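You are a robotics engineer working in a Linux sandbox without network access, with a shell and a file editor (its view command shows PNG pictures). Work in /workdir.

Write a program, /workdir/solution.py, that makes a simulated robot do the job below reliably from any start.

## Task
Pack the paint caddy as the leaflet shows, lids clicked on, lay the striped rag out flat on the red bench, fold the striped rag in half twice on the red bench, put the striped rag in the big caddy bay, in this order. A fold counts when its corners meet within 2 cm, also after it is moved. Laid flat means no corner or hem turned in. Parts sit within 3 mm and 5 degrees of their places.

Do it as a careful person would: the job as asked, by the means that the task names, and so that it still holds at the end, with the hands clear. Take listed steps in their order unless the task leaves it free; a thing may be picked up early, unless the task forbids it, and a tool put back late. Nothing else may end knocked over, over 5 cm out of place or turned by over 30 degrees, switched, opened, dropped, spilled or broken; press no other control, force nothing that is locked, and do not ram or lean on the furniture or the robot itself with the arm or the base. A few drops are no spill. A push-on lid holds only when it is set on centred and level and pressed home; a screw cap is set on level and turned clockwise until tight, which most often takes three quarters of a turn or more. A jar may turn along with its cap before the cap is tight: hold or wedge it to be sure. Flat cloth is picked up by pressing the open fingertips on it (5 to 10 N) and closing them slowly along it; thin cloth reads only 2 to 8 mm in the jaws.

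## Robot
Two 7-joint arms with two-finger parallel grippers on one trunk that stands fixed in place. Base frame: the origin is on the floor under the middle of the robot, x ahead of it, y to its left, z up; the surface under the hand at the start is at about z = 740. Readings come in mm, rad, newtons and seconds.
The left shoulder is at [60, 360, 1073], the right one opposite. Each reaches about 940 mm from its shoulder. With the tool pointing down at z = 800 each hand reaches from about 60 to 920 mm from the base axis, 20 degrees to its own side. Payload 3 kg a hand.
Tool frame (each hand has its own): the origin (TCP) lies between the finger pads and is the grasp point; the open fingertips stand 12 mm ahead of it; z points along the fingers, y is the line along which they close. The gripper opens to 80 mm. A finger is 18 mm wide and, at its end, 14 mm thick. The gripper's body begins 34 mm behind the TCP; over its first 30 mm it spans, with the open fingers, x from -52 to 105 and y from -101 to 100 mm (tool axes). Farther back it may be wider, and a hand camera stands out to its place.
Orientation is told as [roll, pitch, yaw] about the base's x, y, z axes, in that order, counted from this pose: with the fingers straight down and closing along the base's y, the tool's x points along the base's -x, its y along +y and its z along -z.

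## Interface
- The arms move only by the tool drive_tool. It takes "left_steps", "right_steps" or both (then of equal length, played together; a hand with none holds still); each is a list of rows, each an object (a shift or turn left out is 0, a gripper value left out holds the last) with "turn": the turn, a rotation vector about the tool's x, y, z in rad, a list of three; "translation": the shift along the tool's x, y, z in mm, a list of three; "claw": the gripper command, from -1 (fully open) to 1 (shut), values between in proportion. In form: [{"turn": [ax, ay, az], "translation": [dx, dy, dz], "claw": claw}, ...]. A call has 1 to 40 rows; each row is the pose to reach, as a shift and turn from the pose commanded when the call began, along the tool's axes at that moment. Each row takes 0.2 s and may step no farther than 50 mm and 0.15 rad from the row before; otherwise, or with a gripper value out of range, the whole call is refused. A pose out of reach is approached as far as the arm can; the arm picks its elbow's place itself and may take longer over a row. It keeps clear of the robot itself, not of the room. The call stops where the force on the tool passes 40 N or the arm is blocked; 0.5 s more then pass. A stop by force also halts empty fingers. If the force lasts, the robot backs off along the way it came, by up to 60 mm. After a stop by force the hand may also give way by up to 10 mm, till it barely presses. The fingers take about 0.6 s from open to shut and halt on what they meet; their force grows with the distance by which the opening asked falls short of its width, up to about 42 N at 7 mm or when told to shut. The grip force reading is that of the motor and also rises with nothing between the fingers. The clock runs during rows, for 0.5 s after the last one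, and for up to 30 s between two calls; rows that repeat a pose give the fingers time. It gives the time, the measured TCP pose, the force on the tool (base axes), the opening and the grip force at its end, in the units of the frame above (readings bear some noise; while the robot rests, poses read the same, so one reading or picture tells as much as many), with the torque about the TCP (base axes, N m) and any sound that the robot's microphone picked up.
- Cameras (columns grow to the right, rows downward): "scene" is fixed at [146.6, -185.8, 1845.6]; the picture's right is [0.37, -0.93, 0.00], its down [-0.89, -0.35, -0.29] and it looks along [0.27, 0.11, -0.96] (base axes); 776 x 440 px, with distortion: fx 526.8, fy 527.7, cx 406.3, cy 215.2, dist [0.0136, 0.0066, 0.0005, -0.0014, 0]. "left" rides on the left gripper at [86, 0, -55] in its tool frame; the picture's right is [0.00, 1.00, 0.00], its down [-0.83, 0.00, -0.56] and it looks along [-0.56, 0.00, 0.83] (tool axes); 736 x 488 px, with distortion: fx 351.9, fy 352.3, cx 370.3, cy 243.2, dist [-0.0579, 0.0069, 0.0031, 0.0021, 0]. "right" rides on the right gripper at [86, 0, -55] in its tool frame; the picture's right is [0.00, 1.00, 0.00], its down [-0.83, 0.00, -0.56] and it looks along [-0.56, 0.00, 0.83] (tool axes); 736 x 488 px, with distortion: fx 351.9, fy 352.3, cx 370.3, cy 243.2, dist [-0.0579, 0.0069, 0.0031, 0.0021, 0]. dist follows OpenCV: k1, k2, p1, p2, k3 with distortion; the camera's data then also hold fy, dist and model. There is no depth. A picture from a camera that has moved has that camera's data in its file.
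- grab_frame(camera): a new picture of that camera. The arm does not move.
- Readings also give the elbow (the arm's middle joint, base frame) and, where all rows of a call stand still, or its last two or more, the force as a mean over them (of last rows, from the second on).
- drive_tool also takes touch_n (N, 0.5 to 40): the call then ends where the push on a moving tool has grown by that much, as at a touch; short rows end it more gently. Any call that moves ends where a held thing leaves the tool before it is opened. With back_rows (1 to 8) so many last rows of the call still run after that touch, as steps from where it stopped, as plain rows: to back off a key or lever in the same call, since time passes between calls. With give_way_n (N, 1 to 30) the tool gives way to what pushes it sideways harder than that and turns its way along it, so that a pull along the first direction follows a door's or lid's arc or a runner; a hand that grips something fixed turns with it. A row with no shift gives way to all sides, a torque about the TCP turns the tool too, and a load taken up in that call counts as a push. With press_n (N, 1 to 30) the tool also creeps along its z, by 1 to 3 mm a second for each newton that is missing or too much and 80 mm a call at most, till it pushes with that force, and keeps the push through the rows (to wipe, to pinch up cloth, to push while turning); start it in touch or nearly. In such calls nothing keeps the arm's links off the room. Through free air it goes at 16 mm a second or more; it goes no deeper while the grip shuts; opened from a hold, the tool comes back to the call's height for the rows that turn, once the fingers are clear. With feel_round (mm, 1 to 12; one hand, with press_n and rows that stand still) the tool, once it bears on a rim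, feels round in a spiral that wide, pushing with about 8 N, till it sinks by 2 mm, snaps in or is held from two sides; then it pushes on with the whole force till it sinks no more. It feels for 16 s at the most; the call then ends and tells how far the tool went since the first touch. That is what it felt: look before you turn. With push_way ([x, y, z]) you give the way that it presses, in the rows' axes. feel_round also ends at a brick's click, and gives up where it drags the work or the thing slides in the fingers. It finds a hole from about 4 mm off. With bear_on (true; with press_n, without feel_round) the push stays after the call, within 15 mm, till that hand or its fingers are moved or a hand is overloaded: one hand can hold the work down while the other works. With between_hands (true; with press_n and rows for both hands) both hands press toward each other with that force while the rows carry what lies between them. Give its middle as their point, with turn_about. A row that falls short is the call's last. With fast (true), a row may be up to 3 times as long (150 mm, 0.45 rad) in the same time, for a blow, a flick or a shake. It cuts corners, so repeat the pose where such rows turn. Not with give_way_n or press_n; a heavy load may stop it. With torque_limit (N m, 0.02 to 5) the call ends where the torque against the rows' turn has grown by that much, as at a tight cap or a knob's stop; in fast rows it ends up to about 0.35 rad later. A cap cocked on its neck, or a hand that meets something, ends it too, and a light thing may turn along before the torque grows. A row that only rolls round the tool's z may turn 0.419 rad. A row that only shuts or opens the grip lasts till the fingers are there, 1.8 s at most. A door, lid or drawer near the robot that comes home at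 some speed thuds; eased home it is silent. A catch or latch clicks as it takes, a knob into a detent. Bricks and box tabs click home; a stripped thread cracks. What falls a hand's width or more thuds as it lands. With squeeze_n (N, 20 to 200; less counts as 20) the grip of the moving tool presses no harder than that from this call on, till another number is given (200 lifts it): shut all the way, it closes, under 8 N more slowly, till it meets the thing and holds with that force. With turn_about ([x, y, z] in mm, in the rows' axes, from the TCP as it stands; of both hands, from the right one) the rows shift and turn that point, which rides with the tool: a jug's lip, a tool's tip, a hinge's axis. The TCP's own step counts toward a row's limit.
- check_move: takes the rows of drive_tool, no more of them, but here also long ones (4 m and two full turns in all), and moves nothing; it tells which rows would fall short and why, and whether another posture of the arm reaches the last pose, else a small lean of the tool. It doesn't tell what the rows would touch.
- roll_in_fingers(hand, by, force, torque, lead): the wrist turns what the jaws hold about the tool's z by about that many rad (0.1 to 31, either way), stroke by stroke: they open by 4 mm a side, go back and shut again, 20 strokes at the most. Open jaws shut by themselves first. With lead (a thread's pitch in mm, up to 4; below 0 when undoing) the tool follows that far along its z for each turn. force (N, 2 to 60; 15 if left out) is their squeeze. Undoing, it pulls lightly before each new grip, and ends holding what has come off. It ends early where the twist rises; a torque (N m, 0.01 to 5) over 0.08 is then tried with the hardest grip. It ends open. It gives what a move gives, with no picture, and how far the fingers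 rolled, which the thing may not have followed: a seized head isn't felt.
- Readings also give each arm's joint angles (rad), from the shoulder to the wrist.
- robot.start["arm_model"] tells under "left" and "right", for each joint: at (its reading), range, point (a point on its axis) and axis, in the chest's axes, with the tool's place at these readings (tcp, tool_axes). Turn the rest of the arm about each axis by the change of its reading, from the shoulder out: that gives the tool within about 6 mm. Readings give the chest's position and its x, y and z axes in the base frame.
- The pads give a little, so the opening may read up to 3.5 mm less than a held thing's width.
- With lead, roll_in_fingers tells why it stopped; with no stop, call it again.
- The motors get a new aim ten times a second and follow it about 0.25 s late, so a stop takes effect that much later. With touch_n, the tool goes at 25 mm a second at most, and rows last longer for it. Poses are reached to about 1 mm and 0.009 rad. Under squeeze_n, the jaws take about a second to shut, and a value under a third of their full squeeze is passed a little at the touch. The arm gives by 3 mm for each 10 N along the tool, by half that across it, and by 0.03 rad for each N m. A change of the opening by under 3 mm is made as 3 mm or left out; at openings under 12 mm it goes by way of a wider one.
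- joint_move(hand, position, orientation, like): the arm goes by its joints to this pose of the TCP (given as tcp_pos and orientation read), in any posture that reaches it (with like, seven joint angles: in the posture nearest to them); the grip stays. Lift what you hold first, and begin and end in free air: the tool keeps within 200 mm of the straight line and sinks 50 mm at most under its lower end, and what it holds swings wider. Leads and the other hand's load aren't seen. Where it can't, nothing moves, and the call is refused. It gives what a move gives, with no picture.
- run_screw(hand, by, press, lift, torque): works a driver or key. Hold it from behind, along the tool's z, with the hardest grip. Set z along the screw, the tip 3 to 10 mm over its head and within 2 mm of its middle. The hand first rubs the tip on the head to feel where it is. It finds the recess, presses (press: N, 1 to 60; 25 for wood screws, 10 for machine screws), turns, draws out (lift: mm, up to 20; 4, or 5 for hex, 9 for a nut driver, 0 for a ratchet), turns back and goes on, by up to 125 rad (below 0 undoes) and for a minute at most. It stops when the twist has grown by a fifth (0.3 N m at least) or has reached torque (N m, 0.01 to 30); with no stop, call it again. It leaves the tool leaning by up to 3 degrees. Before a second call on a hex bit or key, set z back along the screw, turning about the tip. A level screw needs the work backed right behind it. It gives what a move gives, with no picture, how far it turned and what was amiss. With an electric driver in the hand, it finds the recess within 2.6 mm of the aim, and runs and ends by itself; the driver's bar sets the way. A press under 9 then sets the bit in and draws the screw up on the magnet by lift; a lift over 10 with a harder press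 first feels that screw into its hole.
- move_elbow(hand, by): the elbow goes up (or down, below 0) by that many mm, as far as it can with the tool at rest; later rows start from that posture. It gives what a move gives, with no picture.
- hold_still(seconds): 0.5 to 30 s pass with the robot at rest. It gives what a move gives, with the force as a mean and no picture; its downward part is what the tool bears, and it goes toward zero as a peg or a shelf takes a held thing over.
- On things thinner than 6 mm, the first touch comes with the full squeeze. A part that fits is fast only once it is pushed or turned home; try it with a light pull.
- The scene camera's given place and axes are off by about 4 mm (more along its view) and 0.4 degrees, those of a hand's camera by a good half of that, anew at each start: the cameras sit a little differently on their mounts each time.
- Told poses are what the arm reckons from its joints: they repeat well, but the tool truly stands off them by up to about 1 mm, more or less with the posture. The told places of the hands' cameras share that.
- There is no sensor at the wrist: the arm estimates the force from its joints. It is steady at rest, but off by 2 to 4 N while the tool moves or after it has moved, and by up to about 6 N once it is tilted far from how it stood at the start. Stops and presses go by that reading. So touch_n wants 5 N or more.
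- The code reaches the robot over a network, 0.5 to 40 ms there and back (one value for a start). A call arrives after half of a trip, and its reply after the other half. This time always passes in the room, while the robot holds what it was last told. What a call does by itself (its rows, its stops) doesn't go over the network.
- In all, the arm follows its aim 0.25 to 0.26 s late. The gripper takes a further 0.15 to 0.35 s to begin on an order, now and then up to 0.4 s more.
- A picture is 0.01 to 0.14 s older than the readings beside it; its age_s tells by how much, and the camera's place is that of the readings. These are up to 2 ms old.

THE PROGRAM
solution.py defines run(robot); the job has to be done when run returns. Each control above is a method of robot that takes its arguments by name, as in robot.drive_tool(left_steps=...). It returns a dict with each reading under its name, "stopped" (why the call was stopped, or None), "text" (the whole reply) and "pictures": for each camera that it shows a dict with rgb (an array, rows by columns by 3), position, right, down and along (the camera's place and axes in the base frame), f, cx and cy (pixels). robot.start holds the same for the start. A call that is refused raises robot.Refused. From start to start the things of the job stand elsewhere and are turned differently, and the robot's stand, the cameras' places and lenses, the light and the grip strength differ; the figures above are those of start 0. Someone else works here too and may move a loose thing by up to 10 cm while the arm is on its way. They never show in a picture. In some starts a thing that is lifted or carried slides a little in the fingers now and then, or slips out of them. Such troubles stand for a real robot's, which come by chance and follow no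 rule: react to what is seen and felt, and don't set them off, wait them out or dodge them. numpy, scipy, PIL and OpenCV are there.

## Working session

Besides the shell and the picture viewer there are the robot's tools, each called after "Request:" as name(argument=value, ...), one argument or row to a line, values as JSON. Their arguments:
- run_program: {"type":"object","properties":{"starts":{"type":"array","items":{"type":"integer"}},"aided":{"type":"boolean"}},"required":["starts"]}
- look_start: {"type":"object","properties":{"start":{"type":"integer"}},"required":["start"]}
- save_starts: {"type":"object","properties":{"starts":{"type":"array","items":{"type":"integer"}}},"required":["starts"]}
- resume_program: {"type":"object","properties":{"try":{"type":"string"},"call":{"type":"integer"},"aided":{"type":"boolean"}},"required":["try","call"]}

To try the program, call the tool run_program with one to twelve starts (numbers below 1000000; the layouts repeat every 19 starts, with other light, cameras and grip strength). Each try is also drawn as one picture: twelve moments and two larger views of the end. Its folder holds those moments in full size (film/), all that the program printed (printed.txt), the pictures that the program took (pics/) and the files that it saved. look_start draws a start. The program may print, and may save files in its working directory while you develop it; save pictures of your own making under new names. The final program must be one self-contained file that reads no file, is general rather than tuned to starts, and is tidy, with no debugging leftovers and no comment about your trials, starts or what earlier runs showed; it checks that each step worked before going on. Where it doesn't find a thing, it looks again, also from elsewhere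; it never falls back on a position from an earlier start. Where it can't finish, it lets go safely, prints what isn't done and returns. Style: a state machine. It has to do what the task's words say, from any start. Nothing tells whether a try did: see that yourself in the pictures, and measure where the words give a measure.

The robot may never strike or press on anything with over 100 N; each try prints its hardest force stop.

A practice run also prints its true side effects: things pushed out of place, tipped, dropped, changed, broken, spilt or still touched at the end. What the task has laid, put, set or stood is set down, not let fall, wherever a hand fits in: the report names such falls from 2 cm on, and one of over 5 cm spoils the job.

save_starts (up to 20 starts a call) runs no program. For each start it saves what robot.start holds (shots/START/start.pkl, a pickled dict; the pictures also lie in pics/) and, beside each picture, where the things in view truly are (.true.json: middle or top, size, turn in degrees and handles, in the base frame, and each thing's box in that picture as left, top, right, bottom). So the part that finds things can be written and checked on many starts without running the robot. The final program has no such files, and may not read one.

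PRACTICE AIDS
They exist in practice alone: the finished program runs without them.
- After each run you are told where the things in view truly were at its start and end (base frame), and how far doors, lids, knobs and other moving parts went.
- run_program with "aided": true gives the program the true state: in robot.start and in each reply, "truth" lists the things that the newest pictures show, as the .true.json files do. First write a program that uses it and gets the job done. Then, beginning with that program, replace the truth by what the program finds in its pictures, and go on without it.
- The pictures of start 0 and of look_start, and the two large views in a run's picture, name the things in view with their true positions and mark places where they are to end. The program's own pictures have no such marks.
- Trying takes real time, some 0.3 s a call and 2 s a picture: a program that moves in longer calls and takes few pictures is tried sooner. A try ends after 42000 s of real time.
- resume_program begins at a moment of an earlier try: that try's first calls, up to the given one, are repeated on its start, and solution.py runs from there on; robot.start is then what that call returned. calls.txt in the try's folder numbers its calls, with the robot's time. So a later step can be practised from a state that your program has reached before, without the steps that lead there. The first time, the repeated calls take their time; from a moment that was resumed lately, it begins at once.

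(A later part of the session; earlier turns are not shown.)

```bash
cd /workdir && cat parts/45_cloth.py parts/90_main.py && sed -n 1,290p parts/50_rag.py
```

```text
# ---------------------------------------------------------------- seeing the rag

RAG_LONG, RAG_SHORT = 429.0, 292.0
QUADRANTS = np.array([(-1, -1), (1, -1), (1, 1), (-1, 1)])


def tint(colours, channel):
    """How far red outweighs another channel."""
    return (colours[..., 0] - colours[..., channel]) / (colours[..., 0] + colours[..., channel] + 1e-3)


def handy(yaw):
    """Of a frame's yaw and its opposite, the one at which the hands can work on its y axis without crossing."""
    return wrap(yaw + math.pi / 4, math.pi) - math.pi / 4


class Outline:
    """The rag's shape from above: of the cells that look like cloth, the patch with the most stripes."""

    def __init__(self, grid, cloth, blue, shown):
        blobs, count = ndimage.label(ndimage.binary_opening(cloth & shown, np.ones((2, 2))))
        striped = ndimage.sum_labels(blue & (blobs > 0), blobs, np.arange(count + 1)) * grid.cell ** 2
        if striped.max() < 150:
            raise Setback("the rag is not to be seen")
        self.grid = grid
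        self.mask = ndimage.binary_fill_holes(blobs == striped.argmax())
        self.blue = blue & self.mask
        contours = cv2.findContours(self.mask.astype(np.uint8), cv2.RETR_EXTERNAL, cv2.CHAIN_APPROX_NONE)[0]
        cells = tuple(max(contours, key=len)[:, 0, ::-1].T)
        self.points = grid.xy[cells]
        self.cut = ndimage.binary_dilation(~shown, iterations=3)[cells]
        self.middle = grid.xy[self.mask].mean(axis=0)
        self.area = self.mask.sum() * grid.cell ** 2

    def corners(self, yaw=None):
        """Where its four straightened sides meet, in the order of QUADRANTS for a frame at about this yaw.

        Without a yaw, the frame's x runs along the longer sides.
        """
        middle, size, degrees = cv2.minAreaRect(self.points.astype(np.float32))
        turn = math.radians(degrees) + (math.pi / 2 if size[0] < size[1] else 0.0)
        turn = handy(turn) if yaw is None else yaw + wrap(turn - yaw, math.pi / 2)
        lines = []
        for angle in turn + np.arange(-2, 2) * math.pi / 2:
            out, along = within(np.array([*middle, angle]), self.points).T
            side = (out > out.max() - 30) & (abs(along) < 0.85 * along.max())
            slope, offset = least_squares(lambda line: line[0] * along[side] + line[1] - out[side] if side.any() else 0,
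                                          (0.0, out.max() - 3), loss="soft_l1").x
            normal = heading(angle) - np.clip(slope, -0.3, 0.3) * heading(angle + math.pi / 2)
            lines.append([*normal, normal @ middle + offset + self.grid.cell / 2])
        meeting = np.stack([lines, np.roll(lines, -1, axis=0)], axis=1)
        return np.linalg.solve(meeting[..., :2], meeting[..., 2:])[..., 0]

    def gaps(self, spots):
        """How far the outline stays from each of these spots."""
        return np.linalg.norm(self.points - spots[:, None], axis=2).min(axis=1)

    def near(self, spot, reach):
        return np.linalg.norm(self.grid.xy - spot, axis=2) < reach

    def inward(self, tip):
        return unit(self.grid.xy[self.mask & self.near(tip, 45)].mean(axis=0) - tip)

    def tips(self):
        """Where the outline comes to a point, those most like a corner first."""
        disc = cv2.getStructuringElement(cv2.MORPH_ELLIPSE, (int(22 / self.grid.cell) * 2 + 1,) * 2).astype(np.float32)
        filled = self.grid.read(cv2.filter2D(self.mask.astype(np.float32), -1, disc / disc.sum()), self.points)
        pointed = (filled == ndimage.minimum_filter1d(filled, 31, mode="wrap")) & (filled < 0.47)
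        pointed &= ~ndimage.maximum_filter1d(self.cut, 9, mode="wrap")
        merit = np.linalg.norm(self.points - self.middle, axis=1) / 1500 - filled
        return self.points[pointed][np.argsort(-merit[pointed])]

    def stripes(self, spot, reach):
        """The direction of the stripes near a spot; they run along the rag's long sides."""
        slope_x, slope_y = np.gradient(cv2.GaussianBlur(self.blue.astype(np.float32), (0, 0), 1.5))
        return heading(np.angle(((slope_x + 1j * slope_y)[self.near(spot, reach)] ** 2).sum()) / 2 + math.pi / 2)

    def pattern(self, frame, reach):
        """A pattern, in this frame, by which to find again the part of the outline near the frame's y axis."""
        local = within(frame, self.grid.xy)
        depth = ndimage.distance_transform_edt(self.mask) + ndimage.distance_transform_edt(~self.mask)
        band = (depth * self.grid.cell < 9) & (abs(local[..., 0]) < reach)
        return [(local[band & self.mask][::7], NOT_BARE, 1.0), (local[band & ~self.mask][::7], votes(BARE), 1.0)]


def side_lengths(corners):
    """Lengths of the two sides along x, and of the two along y."""
    return np.linalg.norm(np.roll(corners, -1, axis=0) - corners, axis=1).reshape(2, 2).T


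def between(right, left):
    """The frame midway between two spots whose y axis runs from the first to the second."""
    return np.array([*(right + left)[:2] / 2, wrap(bearing(left - right) - math.pi / 2)])


def rag_on_bench(site, views):
    grid = Grid(site.bench, 640, 2.0)
    cells = grid.level(BENCH_Z + 3)
    seen = np.array([view.classes_at(cells) for view in views])
    redness = np.array([tint(view.colours_at(cells), 1) for view in views])
    shown = (seen != HIDDEN) & site.on_bench(cells, 8)
    if not np.isin(seen[shown], BARE).any():
        raise Setback("the bench is not to be seen")
    bare = shown & (redness > 0.58 * np.median(redness[shown & np.isin(seen, BARE)]))
    return Outline(grid, ~bare.any(axis=0), (seen == BLUE).any(axis=0), shown.any(axis=0))


def rag_in_bay(site, view):
    grid = Grid(placed(site.caddy, BAY_MIDDLE), 260, 1.5)
    cells = grid.level(CADDY_FLOOR + 5)
    seen, warmth = view.classes_at(cells), tint(view.colours_at(cells), 2)
    rim = placed(site.caddy, [[at(BAY_MIDDLE + xy, CADDY_TOP) for xy in border(*(BAY_HALF + 3), 20)]])
    shown = (seen != HIDDEN) & (within(site.caddy, grid.xy)[..., 1] > BAY_MIDDLE[1] - BAY_HALF[1] - 10)
    return Outline(grid, warmth < 0.72 * np.median(tint(view.colours_at(rim), 2)), seen == BLUE, shown)


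# ---------------------------------------------------------------- the job

RAG_STEPS = ("laid out flat", "folded once", "folded twice", "in the big bay")
MOST_SETBACKS, MOST_STEPS = 24, 160


def run_states(robot, steps, state):
    """Go from state to state till one is reached that is not among these steps."""
    setbacks = 0
    for _ in range(MOST_STEPS):
        if state not in steps:
            return state
        try:
            state = steps[state]()
        except (Setback, robot.Refused) as trouble:
            print(f"Setback in {state.name}: {trouble}")
            setbacks += 1
            state = State.RECOVER if setbacks < MOST_SETBACKS else State.GIVE_UP
    return State.GIVE_UP


def give_up(robot, packer, folder):
    """Put down what is held, take the hands away and tell what is left undone."""
    for step in (packer.let_go, folder.recover):
        try:
            step()
        except (Setback, robot.Refused) as trouble:
            print(f"Setback while letting go: {trouble}")
    undone = [f"the {title(name)} is not in its place" for name in PARTS if name not in packer.site.packed]
    undone += [f"the rag is not {step}" for step in RAG_STEPS[folder.done:]]
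    print("Not done: " + "; ".join(undone) + ".")


def run(robot):
    site = Workplace(robot)
    packer, folder = Packer(site), Folder(site)
    packing = {State.SURVEY: packer.survey, State.CHOOSE: packer.choose, State.SEARCH: packer.search,
               State.PICK: packer.pick, State.SET_DOWN: packer.set_down, State.SEAT_POT: packer.seat_pot,
               State.FIT_LID: packer.fit_lid, State.LAY_BRUSH: packer.lay_brush, State.TRIM_BRUSH: packer.trim_brush,
               State.CHECK_CADDY: packer.check_caddy, State.RECOVER: packer.recover}
    folding = {State.READ_RAG: folder.read_rag, State.HANG_RAG: folder.hang_rag, State.SPAN_RAG: folder.span_rag,
               State.SPREAD_RAG: folder.spread_rag, State.FOLD_ONCE: folder.fold_over,
               State.FOLD_TWICE: folder.fold_over, State.TURN_RAG: folder.turn_rag, State.STOW_RAG: folder.stow_rag,
               State.CHECK_BAY: folder.check_bay, State.RECOVER: folder.recover}
    state = run_states(robot, packing, State.SURVEY)
    state = run_states(robot, folding, state)
    if state is State.DONE:
        print("Done: the caddy is packed, and the rag lies folded in its big bay.")
    else:
        give_up(robot, packer, folder)


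# ---------------------------------------------------------------- handling the rag
# Work with both hands is planned in a frame that has the left hand on its +y side. A lane is such a frame on
# free bench; a path lists (distance still to go along its x, height of the hands, roll of the hands).

PINCH_Z, CLEAR_Z = BENCH_Z + 19, BENCH_Z + 290
PINCH_FORCE = 8.0
TRAIL_PATH = [(550, 1255, 0), (490, 1230, 0), (90, 830, 0), (0, 800, 0)]
SPAN_PATH = [(300, 1020, 0), (280, 990, 0), (80, 800, 0), (0, 765, 0)]
# Folding over: (distance still to go, height), both as shares of the length that is folded.
FOLD_ARC = [(0.67, 0.45), (0.5, 0.4), (0.3, 0.28), (0.16, 0.16)]
# Into the bay: (y in the caddy's frame, height, roll of the hand).
STOW_PATH = [(289, 762, 0.0), (239, 790, -0.25), (184, 815, -0.45), (114, 815, -0.45), (60, 790, -0.25), (15, 774, -0.3)]
CORNER_GRIP = np.array([16.0, 13.0])
FOLDED_SIZES = [(RAG_LONG + 3, RAG_SHORT), (RAG_SHORT + 3, RAG_LONG / 2 + 6), (RAG_SHORT / 2 + 3, RAG_LONG / 2 + 6)]
FOLDED_SLACK = [14, 18, 18]
FOLD_GRIPS, FOLD_OPENINGS = [(16.0, 14.0), (20.0, 30.0)], [40.0, 46.0]
FOLD_SHORT, FOLD_Z, FOLD_ROLL = [33.0, 30.0], [768.0, 776.0], [0.2, 0.35]
STOW_GRIP, STOW_OPENING, STOW_ANCHOR = 8.0, 44.0, 1.0


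def pair(gap, lean=0.0):
    """Both hands back to back on a frame's y axis, closing along its x."""
    return {hand: (np.array([0, SIDE[hand] * gap / 2, 0]), attitude(-SIDE[hand] * math.pi / 2, -lean)) for hand in HANDS}


def alone(hand, roll=0.0):
    """One hand at a frame's origin, closing along its y."""
    return {hand: (np.zeros(3), attitude(0.0, 0.0, roll))}


def shifted(poses, frame, shift):
    """Poses of hands, given in a frame and shifted in it, in the base frame."""
    return {hand: (placed(frame, place + shift), turned(UP * frame[2]) @ axes) for hand, (place, axes) in poses.items()}


def leeway(place):
    """How far a hand may lean to gain reach; the higher it is, the farther."""
    return np.interp(place[2] - BENCH_Z, (70, 190, 310, 400), (0.0, 0.45, 0.45, 0.95))


def eased(hand, place, axes):
    """High over the bench, a hand leans away from its shoulder if it needs to for its reach."""
    hinge = unit(np.cross(place - SHOULDER[hand], UP))
    for _ in range(round(leeway(place) / 0.025)):
        if stretch(hand, place, axes) > WRIST_FAR - 10:
            axes = turned(0.025 * hinge) @ axes
    return place, axes


def subframe(frame, x, y, yaw=0.0):
    return np.array([*placed(frame, (x, y)), frame[2] + yaw])


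def widened(grips, gain):
    return {hand: (place + (0, SIDE[hand] * gain / 2, 0), axes) for hand, (place, axes) in grips.items()}


def along(grips, lane, way, path):
    """The stations of hands that follow a path on a lane, this way along its x."""
    return [shifted({hand: (place, turned([0, way * roll, 0]) @ axes) for hand, (place, axes) in grips.items()},
                    lane, (-way * togo, 0, z)) for togo, z, roll in path]


class Folder:
    """The states that lay the rag out flat, fold it twice and put it in the big bay."""

    def __init__(self, site):
        self.site, self.arms = site, site.arms
        self.spot = self.outline = self.corners = self.yaw = None
        self.way, self.edge = 1.0, RAG_LONG
        self.tips = []
        self.held_at = np.zeros(2)
        self.hangs = self.short_hangs = self.spreads = self.folds = self.done = 0

    # -- looking

    def blanked(self, hand, view):
        """A hand's picture without the caddy, the leaflet and the other arm."""
        self.site.hide_caddy(view)
        self.site.hide_leaflet(view)
        place, axes = self.arms.pose(OTHER[hand])
        hull = place + HAND_HULL @ axes.T
        view.hide(hull)
        view.hide(np.vstack([hull[-4:], hull[-4:] - hull[-4:].mean(axis=0) + self.arms.reading[OTHER[hand] + "_elbow"]]))
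        return view

    def see(self, hand, spot, distance):
        """The rag's outline near a spot; where part of it is out of sight, the hand looks again from elsewhere."""
        views = []
        for yaw in (0.0, 0.6, -0.6):
            target = at(spot + 0.2 * distance * heading(yaw), BENCH_Z)
            views.append(self.blanked(hand, self.site.look_at(hand, target, distance, attitude(yaw, 0.5))))
            self.outline = rag_on_bench(self.site, views)
            spot = self.spot = self.outline.middle
            if self.site.busy or not self.outline.cut.any():
                break
        return self.outline

    # -- planning and moving

    def can_pinch(self, poses):
        points = self.site.obstacles()
        return all(in_reach(hand, place, axes, 4) and clearance(place, axes, 46, points) > 2
                   for hand, (place, axes) in poses.items())

    def pinch_pose(self, hand, spot, yaw, leans=(0.0, 0.15, -0.15, 0.3, -0.3, -0.45)):
        """A hand and its pose for a pinch at a spot, with the first of these leans that will do; else nothing."""
        choices = ({hand: (at(spot, PINCH_Z), attitude(yaw, -lean))} for lean in leans)
        return next(filter(self.can_pinch, choices), {})

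    def edge_poses(self, frame, length, way, grip=CORNER_GRIP):
        """Poses for both hands at the ends of an edge that lies on a frame's y axis and faces this way, or None."""
        poses = {}
        for hand in HANDS:
            spot = placed(frame, (-way * grip[0], SIDE[hand] * (length / 2 - grip[1])))
            leans = [(0.25, 0.33)] if length < 360 else []
            poses.update(self.pinch_pose(hand, spot, frame[2] - SIDE[hand] * math.pi / 2, *leans))
        return poses if len(poses) == 2 else None

    def lane(self, footprint, stations, yaws):
        """A frame in which a footprint lies on free bench and the hands can take their stations, or None.

        The first of the yaws, and a place in line with the bay, are preferred.
        """
        site = self.site
        spots = Grid(site.bench, 640, 10.0).xy.reshape(-1, 2)
        spots = np.pad(spots[site.room(spots) > 0], ((0, 0), (0, 1)))
        best, least = None, np.inf
        for yaw in yaws:
            turn = np.array([0, 0, yaw])
            covered = spots[:, None, :2] + placed(turn, footprint)
            margins = [site.room(covered).min(axis=1) - 2]
            for hand, (place, axes) in [pose for poses in stations for pose in shifted(poses, turn, 0).items()]:
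                span = stretch(hand, spots + place, axes)
                room = site.above_furniture(spots[:, None] + place + HAND_HULL @ axes.T).min(axis=1)
                margins.append(np.min([WRIST_FAR + 145 * leeway(place) - span, span - WRIST_NEAR - 15, room - 2], axis=0))
            cost = np.exp(-np.maximum(margins + 2 * margins[:1], 0) / 20).sum(axis=0) + 0.6 * abs(yaw - yaws[0])
            cost += abs(within(site.caddy, covered.mean(axis=1))[:, 0]) / 500
            cost[np.min(margins, axis=0) < 0] = np.inf
            if cost.min() < least:
                best, least = np.array([*spots[cost.argmin(), :2], yaw]), cost.min()
        return best

    def follow(self, stations, **options):
        return self.arms.travel({hand: [eased(hand, *poses[hand]) for poses in stations]
                                 for hand in stations[0]}, **options)

    def closing_in(self, frame, gap, lean):
        """Stations high over a frame that take the hands from side by side to close together on its y axis."""
        return [shifted(pair(gap + share * (320 - gap), lean), subframe(frame, 0, 0, -share * frame[2]), (0, 0, CLEAR_Z))
                for share in (1.0, 0.75, 0.5, 0.25, 0.0)]

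    def approach(self, poses, opening):
        routes = {hand: self.site.way(hand, place + 90 * UP, axes) for hand, (place, axes) in poses.items()}
        self.arms.travel(routes, opening=opening)

    def close_in(self, frame, gap, lean, opening):
        stations = self.closing_in(frame, gap, lean)
        self.arms.travel({hand: self.site.way(hand, *pose) for hand, pose in stations[0].items()}, opening=opening)
        self.follow(stations[1:])

    def pinch(self, poses, opening, anchor=(0, 0)):
        """Press the open fingertips on the cloth and close them; a finger on the anchor's side stays where it is."""
        arms = self.arms
        self.follow([shifted(poses, np.zeros(3), 22 * UP)], opening=opening)
        self.follow([poses], touch_n=10)
        arms.jaws(list(poses), [opening] * 3, press_n=PINCH_FORCE)
        gaps = [opening] * 3 + [*np.linspace(opening, 13, int(opening / 6)), 0, 0, 0, 0]
        lagging = [opening, *gaps[:-4], 6, 6, 6]
        self.site.busy += list(poses)
        arms.play({hand: [(arms.aim[hand][0] + at(anchor, 0) * (opening - lag) / 2, axes, gap)
                          for gap, lag in zip(gaps if any(anchor) else gaps[:-2], lagging)]
                   for hand, (_, axes) in poses.items()}, press_n=PINCH_FORCE)
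        self.check_hold()

    def holds(self, hand):
        return 0.7 < self.arms.width(hand) < 25

    def check_hold(self):
        for hand in self.site.busy:
            if not self.holds(hand):
                raise Setback(f"the rag is not in the {hand} hand")

    def grips(self, frame):
        """The poses of the hands that hold the rag, in a frame and without their height."""
        return {hand: (at(within(frame, place), 0), turned(-UP * frame[2]) @ axes)
                for hand, (place, axes) in self.arms.aim.items() if hand in self.site.busy}

    def drape(self, frame, ways, path, size, yaws, rise, later=lambda way: [], span=None):
        """Lift the rag off a frame, turn with it to a free lane, and lay it down along that; gives the lane.

        The lane also suits the stations of later work. With a span, the hands draw the held edge taut first.
        """
        arms, hands = self.arms, self.site.busy
        grips = self.grips(frame)
        slack = span - norm(grips["left"][0] - grips["right"][0]) if span else 0.0
        for way in ways:
            footprint = border(size[0] / 2, size[1] / 2, 9) + (way * (20 - size[0] / 2), 0)
            lane = self.lane(footprint, along(widened(grips, slack), np.zeros(3), way, path) + later(way), yaws)
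            if lane is not None:
                break
        else:
            raise Setback("there is no room for the rag on the bench")
        self.spot, self.held_at = placed(lane, footprint.mean(axis=0)), lane[:2]
        start = along(grips, lane, way, path)[0]
        before, after = (angles(hands[0], *poses[hands[0]])[0][0] for poses in (arms.aim, start))
        change = subframe(lane, -way * path[0][0], 0) - frame
        change[2] = after - before + wrap(change[2] - after + before)
        self.follow([shifted(grips, frame + share * change, (0, 0, rise + share * (path[0][1] - rise)))
                     for share in np.arange(6) / 6] + [start], speed=180)
        self.check_hold()
        if span:
            grips = widened(grips, self.pull_taut(slack))
        self.follow(along(grips, lane, way, path[1:]), speed=140)
        self.check_hold()
        return lane

    def pull_taut(self, slack):
        """Draw the hands apart till the edge between them is straight; tells by how much."""
        arms = self.arms
        before = arms.aim["left"][0] - arms.aim["right"][0]

        def spread(by, **options):
            return self.follow([{hand: (place + SIDE[hand] * unit(before) * by / 2, axes)
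                                 for hand, (place, axes) in arms.aim.items()}], **options)

        spread(-8)
        if not spread(max(slack, 0) + 42, speed=10, touch_n=5):
            raise Setback("the rag's edge does not come taut")
        spread(-6)
        return max(norm(arms.aim["left"][0] - arms.aim["right"][0]) - norm(before), 0.0)

    def let_go(self, opening=40, exits=((0, 0, 90),), keep=()):
        arms, hands = self.arms, [hand for hand in self.site.busy if hand not in keep]
        self.site.busy = list(keep)
        arms.jaws(hands, [opening])
        self.follow([{hand: (arms.aim[hand][0] + step, arms.aim[hand][1]) for hand in hands} for step in exits], speed=90)

    def set_aside(self):
        """Put down on free bench whatever of the rag the hands hold."""
        places = [self.arms.aim[hand][0] for hand in HANDS[::-1] if hand in self.site.busy]
        frame = between(*places) if len(places) == 2 else at(places[0], 0)
        height = max(places[0][2], BENCH_Z + 240)
        self.drape(frame, [-1], [(60, height, 0), (0, BENCH_Z + 45, 0)], (260, 400), (0.0, -0.5, 0.5), height)
        self.let_go(JAW)

    # -- seeing how far the work has come

    def read_rag(self):
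        """See how the rag lies, and go on from there."""
        site = self.site
        site.clutter = np.zeros((0, 3))
        if "left" not in site.mounts:
            site.mounts["left"] = np.zeros(6)
            site.calibrate_camera("left")
        if self.spot is None:
            if self.hangs and self.part_in_bay() is not None:
                return State.CHECK_BAY
            views = [self.blanked(hand, view) for hand, view in zip(HANDS, site.overview(self.hangs + 1))]
            self.spot = rag_on_bench(site, views).middle
        self.see("left", self.spot, (470, 340, 290)[self.folds])
        if self.is_neat():
            self.done = self.folds + 1
            return (State.FOLD_ONCE, State.FOLD_TWICE, State.STOW_RAG)[self.folds]
        self.done = self.folds = 0
        if self.spreads < 4 and self.outline.area > 0.7 * RAG_LONG * RAG_SHORT and self.take_edge():
            return State.SPREAD_RAG
        self.tips = []
        return State.HANG_RAG

    def is_neat(self):
        """Whether the outline is the oblong that the folds made so far should give."""
        self.corners = self.outline.corners(self.yaw if self.folds else None)
        size = np.array(FOLDED_SIZES[self.folds])
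        return (abs(side_lengths(self.corners) - size[:, None]).max() < FOLDED_SLACK[self.folds]
                and self.outline.gaps(self.corners).max() < 16 and self.outline.area > 0.93 * size.prod())

    def part_in_bay(self):
        """Look into the big bay; gives the middle of what lies in it of the rag, if anything does."""
        site = self.site
        view = site.find_caddy_from_above()
        try:
            self.outline = rag_in_bay(site, view)
        except Setback:
            return None
        cells = self.outline.grid.xy
        inside = self.outline.mask & (abs(within(site.caddy, cells) - BAY_MIDDLE) < BAY_HALF).all(axis=-1)
        depth = ndimage.distance_transform_edt(inside) * self.outline.grid.cell
```

```bash
cd /workdir && sed -n 290,545p parts/50_rag.py; cat dev/e6.py dev/x7.py dev/e7.py dev/build.sh
```

```text
        depth = ndimage.distance_transform_edt(inside) * self.outline.grid.cell
        return cells[depth > 0.9 * depth.max()].mean(axis=0) if depth.max() > 20 else None

    # -- laying it flat

    def take_edge(self):
        """Pinch both corners of the edge that lies most open; false if there is none.

        A corner that is turned under keeps its bend, and opens only when the rag is laid on its other face.
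        """
        corners = self.outline.corners()
        gaps, choices = self.outline.gaps(corners), []
        for side, length in enumerate((RAG_SHORT, RAG_LONG) * 2):
            ends = sorted((side - 1, side), key=lambda end: corners[end].sum())
            frame, gap = between(*corners[ends]), norm(corners[side] - corners[side - 1])
            way = -math.copysign(1, within(frame, self.outline.middle)[0])
            poses = self.edge_poses(frame, gap, way)
            if abs(gap - length) < 18 and gaps[ends].max() < 16 and poses:
                choices.append((gaps[ends].max() - length / 10, -way if gaps.max() > 20 else way, length, poses))
        if choices:
            _, self.way, self.edge, poses = min(choices, key=lambda choice: choice[0])
            self.approach(poses, 40)
            self.pinch(poses, 40)
        return bool(choices)

    def tip_grip(self, tips, depth):
        """A hand and its pose for pinching the rag this far from one of its tips, and the way that tip points."""
        for hand in HANDS:
            for tip in tips:
                outward = bearing(-self.outline.inward(tip))
                place = at(tip - depth * heading(outward), PINCH_Z)
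                for lean, spin in itertools.product((0.0, -0.15, 0.15, -0.3, 0.3), (-2, -1, -3, 2, 1, 3)):
                    poses = {hand: (place, attitude(outward + spin * math.pi / 4, lean))}
                    if self.can_pinch(poses):
                        return hand, poses, outward
        raise Setback("the rag is out of reach")

    def hang_rag(self):
        """Lift the rag and trail it onto the bench: what hangs lowest, and lies last, is a corner.

        A heap is taken with a wide pinch and a known corner with a narrow one. Where layers cling together,
        so that the rag hangs short, a narrow pinch well inside takes the top one alone.
        """
        site, arms = self.site, self.arms
        self.hangs, self.spreads = self.hangs + 1, 0
        depth, opening = (85, 40) if self.short_hangs % 3 == 2 else (19, 40) if len(self.tips) else (55, 60)
        hand, poses, outward = self.tip_grip([*self.tips, *np.roll(self.outline.tips(), -(self.hangs // 3), axis=0)], depth)
        place, axes = poses[hand]
        site.go(hand, place + 100 * UP, axes, opening=opening)
        self.pinch(poses, opening)
        if hand == "right":
            self.set_aside()
            return State.READ_RAG
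        facing = np.clip(wrap(bearing(axes[:, 1]) - outward + 0.8) - 0.8, -2.6, 0.9)
        frame = at(place, bearing(axes[:, 1]) - facing)
        tail = {h: (np.array([-450, 0, PINCH_Z]), attitude(-math.pi / 2 * (h == "left"))) for h in HANDS}
        lane = self.drape(frame, [1], TRAIL_PATH, (500, 200), np.radians([90, 75, 105, 60, 120]), BENCH_Z + 170,
                          lambda way: [tail])
        outline = self.see("right", placed(lane, (-370, 0)), 380)
        self.tips = outline.points[[within(lane, outline.points)[:, 0].argmin()]]
        if norm(self.tips[0] - lane[:2]) > 375:
            self.short_hangs = 0
            return State.SPAN_RAG
        self.short_hangs += 1
        arms.move(hand, at(arms.aim[hand][0], BENCH_Z + 40))
        self.let_go(JAW)
        return State.HANG_RAG

    def next_corner(self, held):
        """The corner at the other end of an edge that begins in the right hand, and that edge's length."""
        outline = self.outline
        for length, slant in ((RAG_LONG, 0.0), (RAG_SHORT, math.pi / 2)):
            for tip in outline.tips():
                stripes = outline.stripes(tip + 30 * outline.inward(tip), 45)
                if (-100 < norm(tip - held) - length < 10
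                        and abs(wrap(bearing(stripes) - bearing(tip - held) - slant, math.pi)) < 0.25
                        and norm(tip - self.held_at) > 100):
                    return tip, length
        raise Setback("the rag's next corner is not to be seen")

    def span_rag(self):
        """Hold the rag by two opposite corners and lay it down: the other two then point away from the hands."""
        arms, outline, tip = self.arms, self.outline, self.tips[0]
        axis = unit(arms.aim["left"][0][:2] - tip)
        stripes = outline.stripes(tip + 50 * axis, 70)
        way = math.copysign(1, wrap(bearing(stripes) - bearing(axis), math.pi))
        inward = outline.inward(tip)
        poses = {"right": (at(tip + 20 * inward, PINCH_Z), attitude(bearing(inward) + way * 0.7))}
        if not self.can_pinch(poses):
            arms.move("left", at(arms.aim["left"][0], BENCH_Z + 40))
            self.let_go(JAW)
            return State.HANG_RAG
        self.approach(poses, 40)
        self.pinch(poses, 40)
        frame = between(arms.aim["right"][0], arms.aim["left"][0])
        peak = {"left": (np.array([-way * 225, 105, PINCH_Z]), attitude(way * 0.6 - math.pi / 2))}
        lane = self.drape(frame, [way], SPAN_PATH, (250, 500), np.radians([0, 12, -12, 24, -24, -36]), BENCH_Z + 200,
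                          lambda _: [peak])
        held, self.held_at = arms.aim["right"][0][:2], arms.aim["left"][0][:2]
        self.let_go(60, keep=["right"])
        self.see("left", held + 370 * heading(lane[2] + math.pi / 2 + way * 0.5), 330)
        corner, self.edge = self.next_corner(held)
        grip = (way * CORNER_GRIP[0], norm(corner - held) / 2 - CORNER_GRIP[1], PINCH_Z)
        poses = shifted({"left": pair(0)["left"]}, between(held, corner), grip)
        if not self.can_pinch(poses):
            raise Setback("the rag's next corner is out of reach")
        self.approach(poses, 40)
        self.pinch(poses, 40)
        self.way = -way
        return State.SPREAD_RAG

    def spread_rag(self):
        """Held by the two corners of an edge, the rag hangs open and can be laid out."""
        self.spreads += 1
        depth, lengthwise = RAG_LONG + RAG_SHORT - self.edge, self.edge == RAG_SHORT

        def halving(way):
            middle = np.array([way * (20 - depth / 2), 0, 0 if lengthwise else -math.pi / 2])
            return [] if lengthwise else [shifted(pair(260, 0.25), middle, (RAG_LONG / 2, 0, PINCH_Z))]

        path = [(0.8 * depth + 106, BENCH_Z + depth + 13, 0), (0.8 * depth + 56, BENCH_Z + depth - 17, 0),
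                (70, 800, 0), (0, 762, 0)]
        yaws = np.radians([-15, 0, -30, -45, -60] if lengthwise else [6, 0, -6, 14, 22, 30])
        lane = self.drape(between(self.arms.aim["right"][0], self.arms.aim["left"][0]), [self.way, -self.way], path,
                          (depth + 10, self.edge), yaws, BENCH_Z + 220, halving, self.edge - 2 * CORNER_GRIP[1] - 8)
        self.let_go_onward(unit(lane[:2] - self.spot), 1)
        return State.READ_RAG

    # -- folding it and putting it away

    def find_again(self, frame, guess, reach):
        """Where the hands' cameras now show the end of the rag that lay on a frame's y axis."""
        views, pattern = [self.site.look(hand) for hand in HANDS], self.outline.pattern(frame, 60)
        for reach, step, cell in ((reach, 2.0, 3.0), (5, 0.4, 1.0)):
            guess, score = match_pattern(views, pattern, BENCH_Z + 3, guess, reach,
                                         guess[2] + np.radians(step * np.arange(-4, 5)), cell)
        if score < 0.35:
            raise Setback("the rag is not where it had been seen")
        return guess

    def fold_over(self):
        """Take an end of the rag by its corners and lay it on the opposite end.

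        The lift also draws the rag along, till the crease to be is as near to the caddy as the hands need it.
        """
        site, arms, corners, folds = self.site, self.arms, self.corners, self.folds
        source, target = between(corners[1], corners[2]), between(corners[0], corners[3])
        length, opening = norm((source - target)[:2]), FOLD_OPENINGS[folds]
        poses = self.edge_poses(source, norm(corners[2] - corners[1]), 1, FOLD_GRIPS[folds])
        if poses is None:
            self.tips, self.folds = self.outline.tips(), 0
            return State.SPREAD_RAG if self.take_edge() else State.HANG_RAG
        gap = norm(poses["left"][0] - poses["right"][0])
        self.close_in(source, gap, 0.25, opening)
        self.pinch(shifted(poses, np.zeros(3), 3 * folds * UP), opening)
        grips = self.grips(subframe(source, -FOLD_GRIPS[folds][0], 0))
        drag = 0.0 if folds else np.clip(site.beside_caddy(placed(source, (-length / 2, 0))) - 125, 0, 140)
        path = [(togo * length, BENCH_Z + 12 + z * length, (1 - togo) * FOLD_ROLL[folds]) for togo, z in FOLD_ARC]
        path.append((FOLD_SHORT[folds], FOLD_Z[folds], FOLD_ROLL[folds]))
        lane = subframe(target, drag + 14, 0)
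        self.follow(along(grips, lane, -1, path[:3]), speed=120)
        self.check_hold()
        lane = self.find_again(target, lane, 45)
        self.follow(along(grips, lane, -1, path[3:]), speed=90)
        self.check_hold()
        self.folds, self.spot = folds + 1, placed(lane, (length / 4, 0))
        self.yaw = lane[2] if folds else handy(lane[2] + math.pi / 2)
        self.let_go_onward(-heading(lane[2]), 2 * self.folds)
        self.follow(self.closing_in(lane, gap, 0.25)[::-1])
        return State.READ_RAG

    def let_go_onward(self, way, layers):
        """Open the fingers and leave low in this direction, which strokes the pinched hem flat."""
        arms, hands = self.arms, self.site.busy
        self.site.busy = []
        arms.jaws(hands, [40])
        level = {}
        for hand in hands:
            yaw, pitch, _ = angles(hand, *arms.aim[hand])[0]
            level[hand] = at(arms.aim[hand][0], PINCH_Z + 2 * layers), attitude(yaw, pitch)
        self.follow([shifted(level, np.zeros(3), at(onward * way, rise)) for onward, rise in ((12, 0), (55, 0), (70, 50))],
                    speed=70)

    def turn_rag(self):
        """Slide the folded rag under the fingertips till its crease faces the big bay."""
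        site, arms, corners = self.site, self.arms, self.corners
        start = between(corners[:2].mean(axis=0), corners[2:].mean(axis=0))
        goal = subframe(site.caddy, 0, STOW_PATH[0][0] + 90, -math.pi / 2)
        place, axes = shifted(alone("left"), start, UP * (PINCH_Z + 4))["left"]
        site.go("left", place + 40 * UP, axes, opening=JAW)
        arms.move("left", place, touch_n=10)
        arms.jaws(["left"], [JAW] * 3, press_n=6)
        low = arms.aim["left"][0][2]
        self.follow([shifted(alone("left"), start + share * (goal - start), UP * low) for share in (0.5, 1.0)],
                    speed=60, spin=0.5, press_n=6)
        arms.move("left", arms.aim["left"][0] + 70 * UP, speed=90)
        self.spot, self.yaw = goal[:2], goal[2]
        return State.READ_RAG

    def stow_rag(self):
        """Draw the folded rag by its crease over the caddy's side, so that its layers never hang free."""
        site, arms = self.site, self.arms
        frame = subframe(between(self.corners[1], self.corners[2]), 0, 0, math.pi / 2)
        if abs(wrap(frame[2] - site.caddy[2])) > 0.15 or abs(within(site.caddy, frame[:2])[0]) > 25:
            return State.TURN_RAG
        site.find_caddy_from_above()
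        poses = shifted(alone("right"), frame, (0, STOW_GRIP, PINCH_Z + 3))
        self.approach(poses, STOW_OPENING)
        self.pinch(poses, STOW_OPENING, STOW_ANCHOR * heading(frame[2] + math.pi / 2))
        place, axes = arms.aim["right"]
        start = within(site.caddy, place)[1]
        self.follow([{"right": (at(place, STOW_PATH[0][1]), axes)}]
                    + [shifted(alone("right", roll), site.caddy, (0, y, z)) for y, z, roll in STOW_PATH if y < start - 20],
                    speed=70)
        self.check_hold()
        onward = at(heading(site.caddy[2] - math.pi / 2), 0)
        arms.move("right", arms.aim["right"][0] + 4 * onward - 9 * UP, touch_n=8)
        self.let_go(26, [3 * onward + 15 * UP, 10 * onward + 50 * UP])
        return State.CHECK_BAY

    def check_bay(self):
        """The rag has to lie within the bay, folded as it was; else it is taken out to be done again."""
        site = self.site
        middle, self.yaw = self.part_in_bay(), site.caddy[2] - math.pi / 2
        if middle is None:
            raise Setback("the rag is not in the big bay")
        if (self.folds == 2 and self.is_neat()
                and (abs(within(site.caddy, self.outline.points) - BAY_MIDDLE) < BAY_HALF + 6).all()):
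            self.done = 4
            return State.DONE
        self.done = self.folds = 0
        spot = BAY_MIDDLE + np.clip(within(site.caddy, middle) - BAY_MIDDLE, (-90, 0), (90, 40))
        poses = shifted(alone("right"), site.caddy, at(spot, CADDY_FLOOR + 22))
        self.approach(poses, 60)
        self.pinch(poses, 60)
        self.arms.move("right", self.arms.aim["right"][0] + 300 * UP, speed=120)
        self.set_aside()
        return State.READ_RAG

    def recover(self):
        """After a setback: put the rag down if it is still held, rise clear and look for it anew."""
        site = self.site
        empty = [hand for hand in site.busy if not self.holds(hand)]
        site.busy = [hand for hand in site.busy if hand not in empty]
        for hand in empty:
            self.arms.travel({hand: site.way(hand, *PARKING[hand])}, opening=JAW)
        if site.busy and max(self.arms.place(hand)[2] for hand in site.busy) < BENCH_Z + 50:
            self.let_go()
        elif site.busy:
            self.set_aside()
        site.retreat()
        self.spot = None
        return State.READ_RAG

# ---- dev hooks
_TAB = np.array([[531.0, 46.0], [640.0, 79.0], [627.0, 158.0], [654.0, 35.0], [681.0, 46.0], [681.0, 96.0], [631.0, 196.0], [688.0, 162.0], [731.0, 196.0], [631.0, 46.0], [581.0, 96.0], [581.0, 46.0], [616.0, -42.0], [669.0, 177.0], [631.0, 46.0], [731.0, 196.0], [699.0, 20.0], [679.0, 84.0], [632.0, 85.0]])
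_ch = Folder.check_hold
def _check_hold(self):
    for h in self.site.busy: self.site.robot.grab_frame(camera=h)
    _ch(self)
Folder.check_hold = _check_hold
def _true(f, tag, frame=None):
    t = f.site.robot.truth.get('striped rag')
    if t:
        c = np.array(t['own_corners'], float)
        if frame is not None: c = within(frame, c)
        d = c[:, None] - c
        print('TRUE', tag, c.round().astype(int).tolist(), 'xy', round(np.linalg.norm(d[..., :2], axis=2).max()), '3d', round(np.linalg.norm(d, axis=2).max()), t['lies_open'], t['top_z'])
_ne = Folder.is_neat
def _is_neat(self):
    r = _ne(self); o = self.outline
    print('QUAD', self.folds, r, side_lengths(self.corners).round().tolist(), o.gaps(self.corners).round().tolist(), round(o.area / np.prod(FOLDED_SIZES[self.folds]), 3))
    if r or self.folds: _true(self, self.folds)
    return r
Folder.is_neat = _is_neat
_rs = run_states
CAP = 4300
def run_states(robot, steps, state):
    def wrap_(k, f):
        def g():
            print('==', k.name, getattr(f.__self__, 'name', ''), round(_tm.time() - robot.t0))
            if _tm.time() - robot.t0 > CAP and k.name not in ('READ_RAG', 'CHECK_BAY', 'STOW_RAG'): raise RuntimeError('cap')
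            return f()
        return g
    if State.READ_RAG in steps: variant(robot)
    else: robot.layout = int(np.linalg.norm(_TAB - robot.truth['striped rag']['centre'][:2], axis=1).argmin()) if 'striped rag' in robot.truth else 0
    return _rs(robot, {k: wrap_(k, f) for k, f in steps.items()}, state)
def variant(robot): pass

def T(site, tag, frame=None, cam='scene'):
    if cam: site.robot.grab_frame(camera=cam)
    t = site.robot.truth['striped rag']; c = np.array(t['own_corners'], float)
    if frame is not None: c = within(frame, c)
    print('RAG', tag, (c - (0, 0, 740)).round().astype(int).tolist(), t['lies_open'], t['top_z'] - 740, 'w', [site.arms.width(h) for h in HANDS], '#', site.robot.n)
    return c
_fa = Folder.find_again
def _find_again(self, frame, guess, reach):
    l = _fa(self, frame, guess, reach); self.last = l
    print('RAG refound', ((l - guess) * (1, 1, 57.3)).round(1).tolist()); T(self.site, 'mid', l, None)
    return l
Folder.find_again = _find_again
def _lgo(self, way, layers):
    arms, hands = self.arms, self.site.busy; fr = getattr(self, 'last', None)
    T(self.site, 'over', fr, None)
    self.site.busy = []
    arms.jaws(hands, [40]); T(self.site, 'open', fr, 'left')
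    level = {}
    for hand in hands:
        yaw, pitch, _ = angles(hand, *arms.aim[hand])[0]
        level[hand] = at(arms.aim[hand][0], PINCH_Z + 2 * layers), attitude(yaw, pitch)
    self.follow([shifted(level, np.zeros(3), at(onward * way, rise)) for onward, rise in ((12, 0), (55, 0), (70, 50))], speed=70)
    T(self.site, 'wiped', fr, 'left'); self.site.robot.grab_frame(camera='right')
    if layers in IRON:
        self.follow([shifted(level, np.zeros(3), at(onward * way, rise)) for onward, rise in ((30, 50), (30, 0), (50, -2))], speed=70)
        arms.jaws(hands, [40] * 3, press_n=8); T(self.site, 'pressed', fr, 'left')
        self.site.robot.hold_still(seconds=20)
        self.follow([shifted(level, np.zeros(3), at(50 * way, 50))], speed=70)
        T(self.site, 'ironed', fr, 'left')
Folder.let_go_onward = _lgo
IRON = (2,)
def go_on(f, state, n):
    steps = dict(FOLD_ONCE=f.fold_over, FOLD_TWICE=f.fold_over)
    for _ in range(n):
        print('==', state.name, round(_tm.time() - f.site.robot.t0), '#', f.site.robot.n)
        if state in (State.DONE, State.HANG_RAG): break
        state = (steps.get(state.name) or getattr(f, state.name.lower()))()
_ne2 = Folder.is_neat
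Folder.is_neat = lambda self: _ne2(self) or self.spreads > 0
def run(robot):
    site = dev_site(robot); f = Folder(site); f.spot = np.array([570., 145])
    robot.drive_tool(left_steps=[{}], right_steps=[{}], squeeze_n=200)
    go_on(f, State.READ_RAG, 14)
#!/bin/bash
cd /workdir; cat parts/*.py dev/spy.py "$@" dev/tail.py > solution.py; python3 -c "import ast;ast.parse(open('/workdir/solution.py').read())" && wc -l solution.py
```

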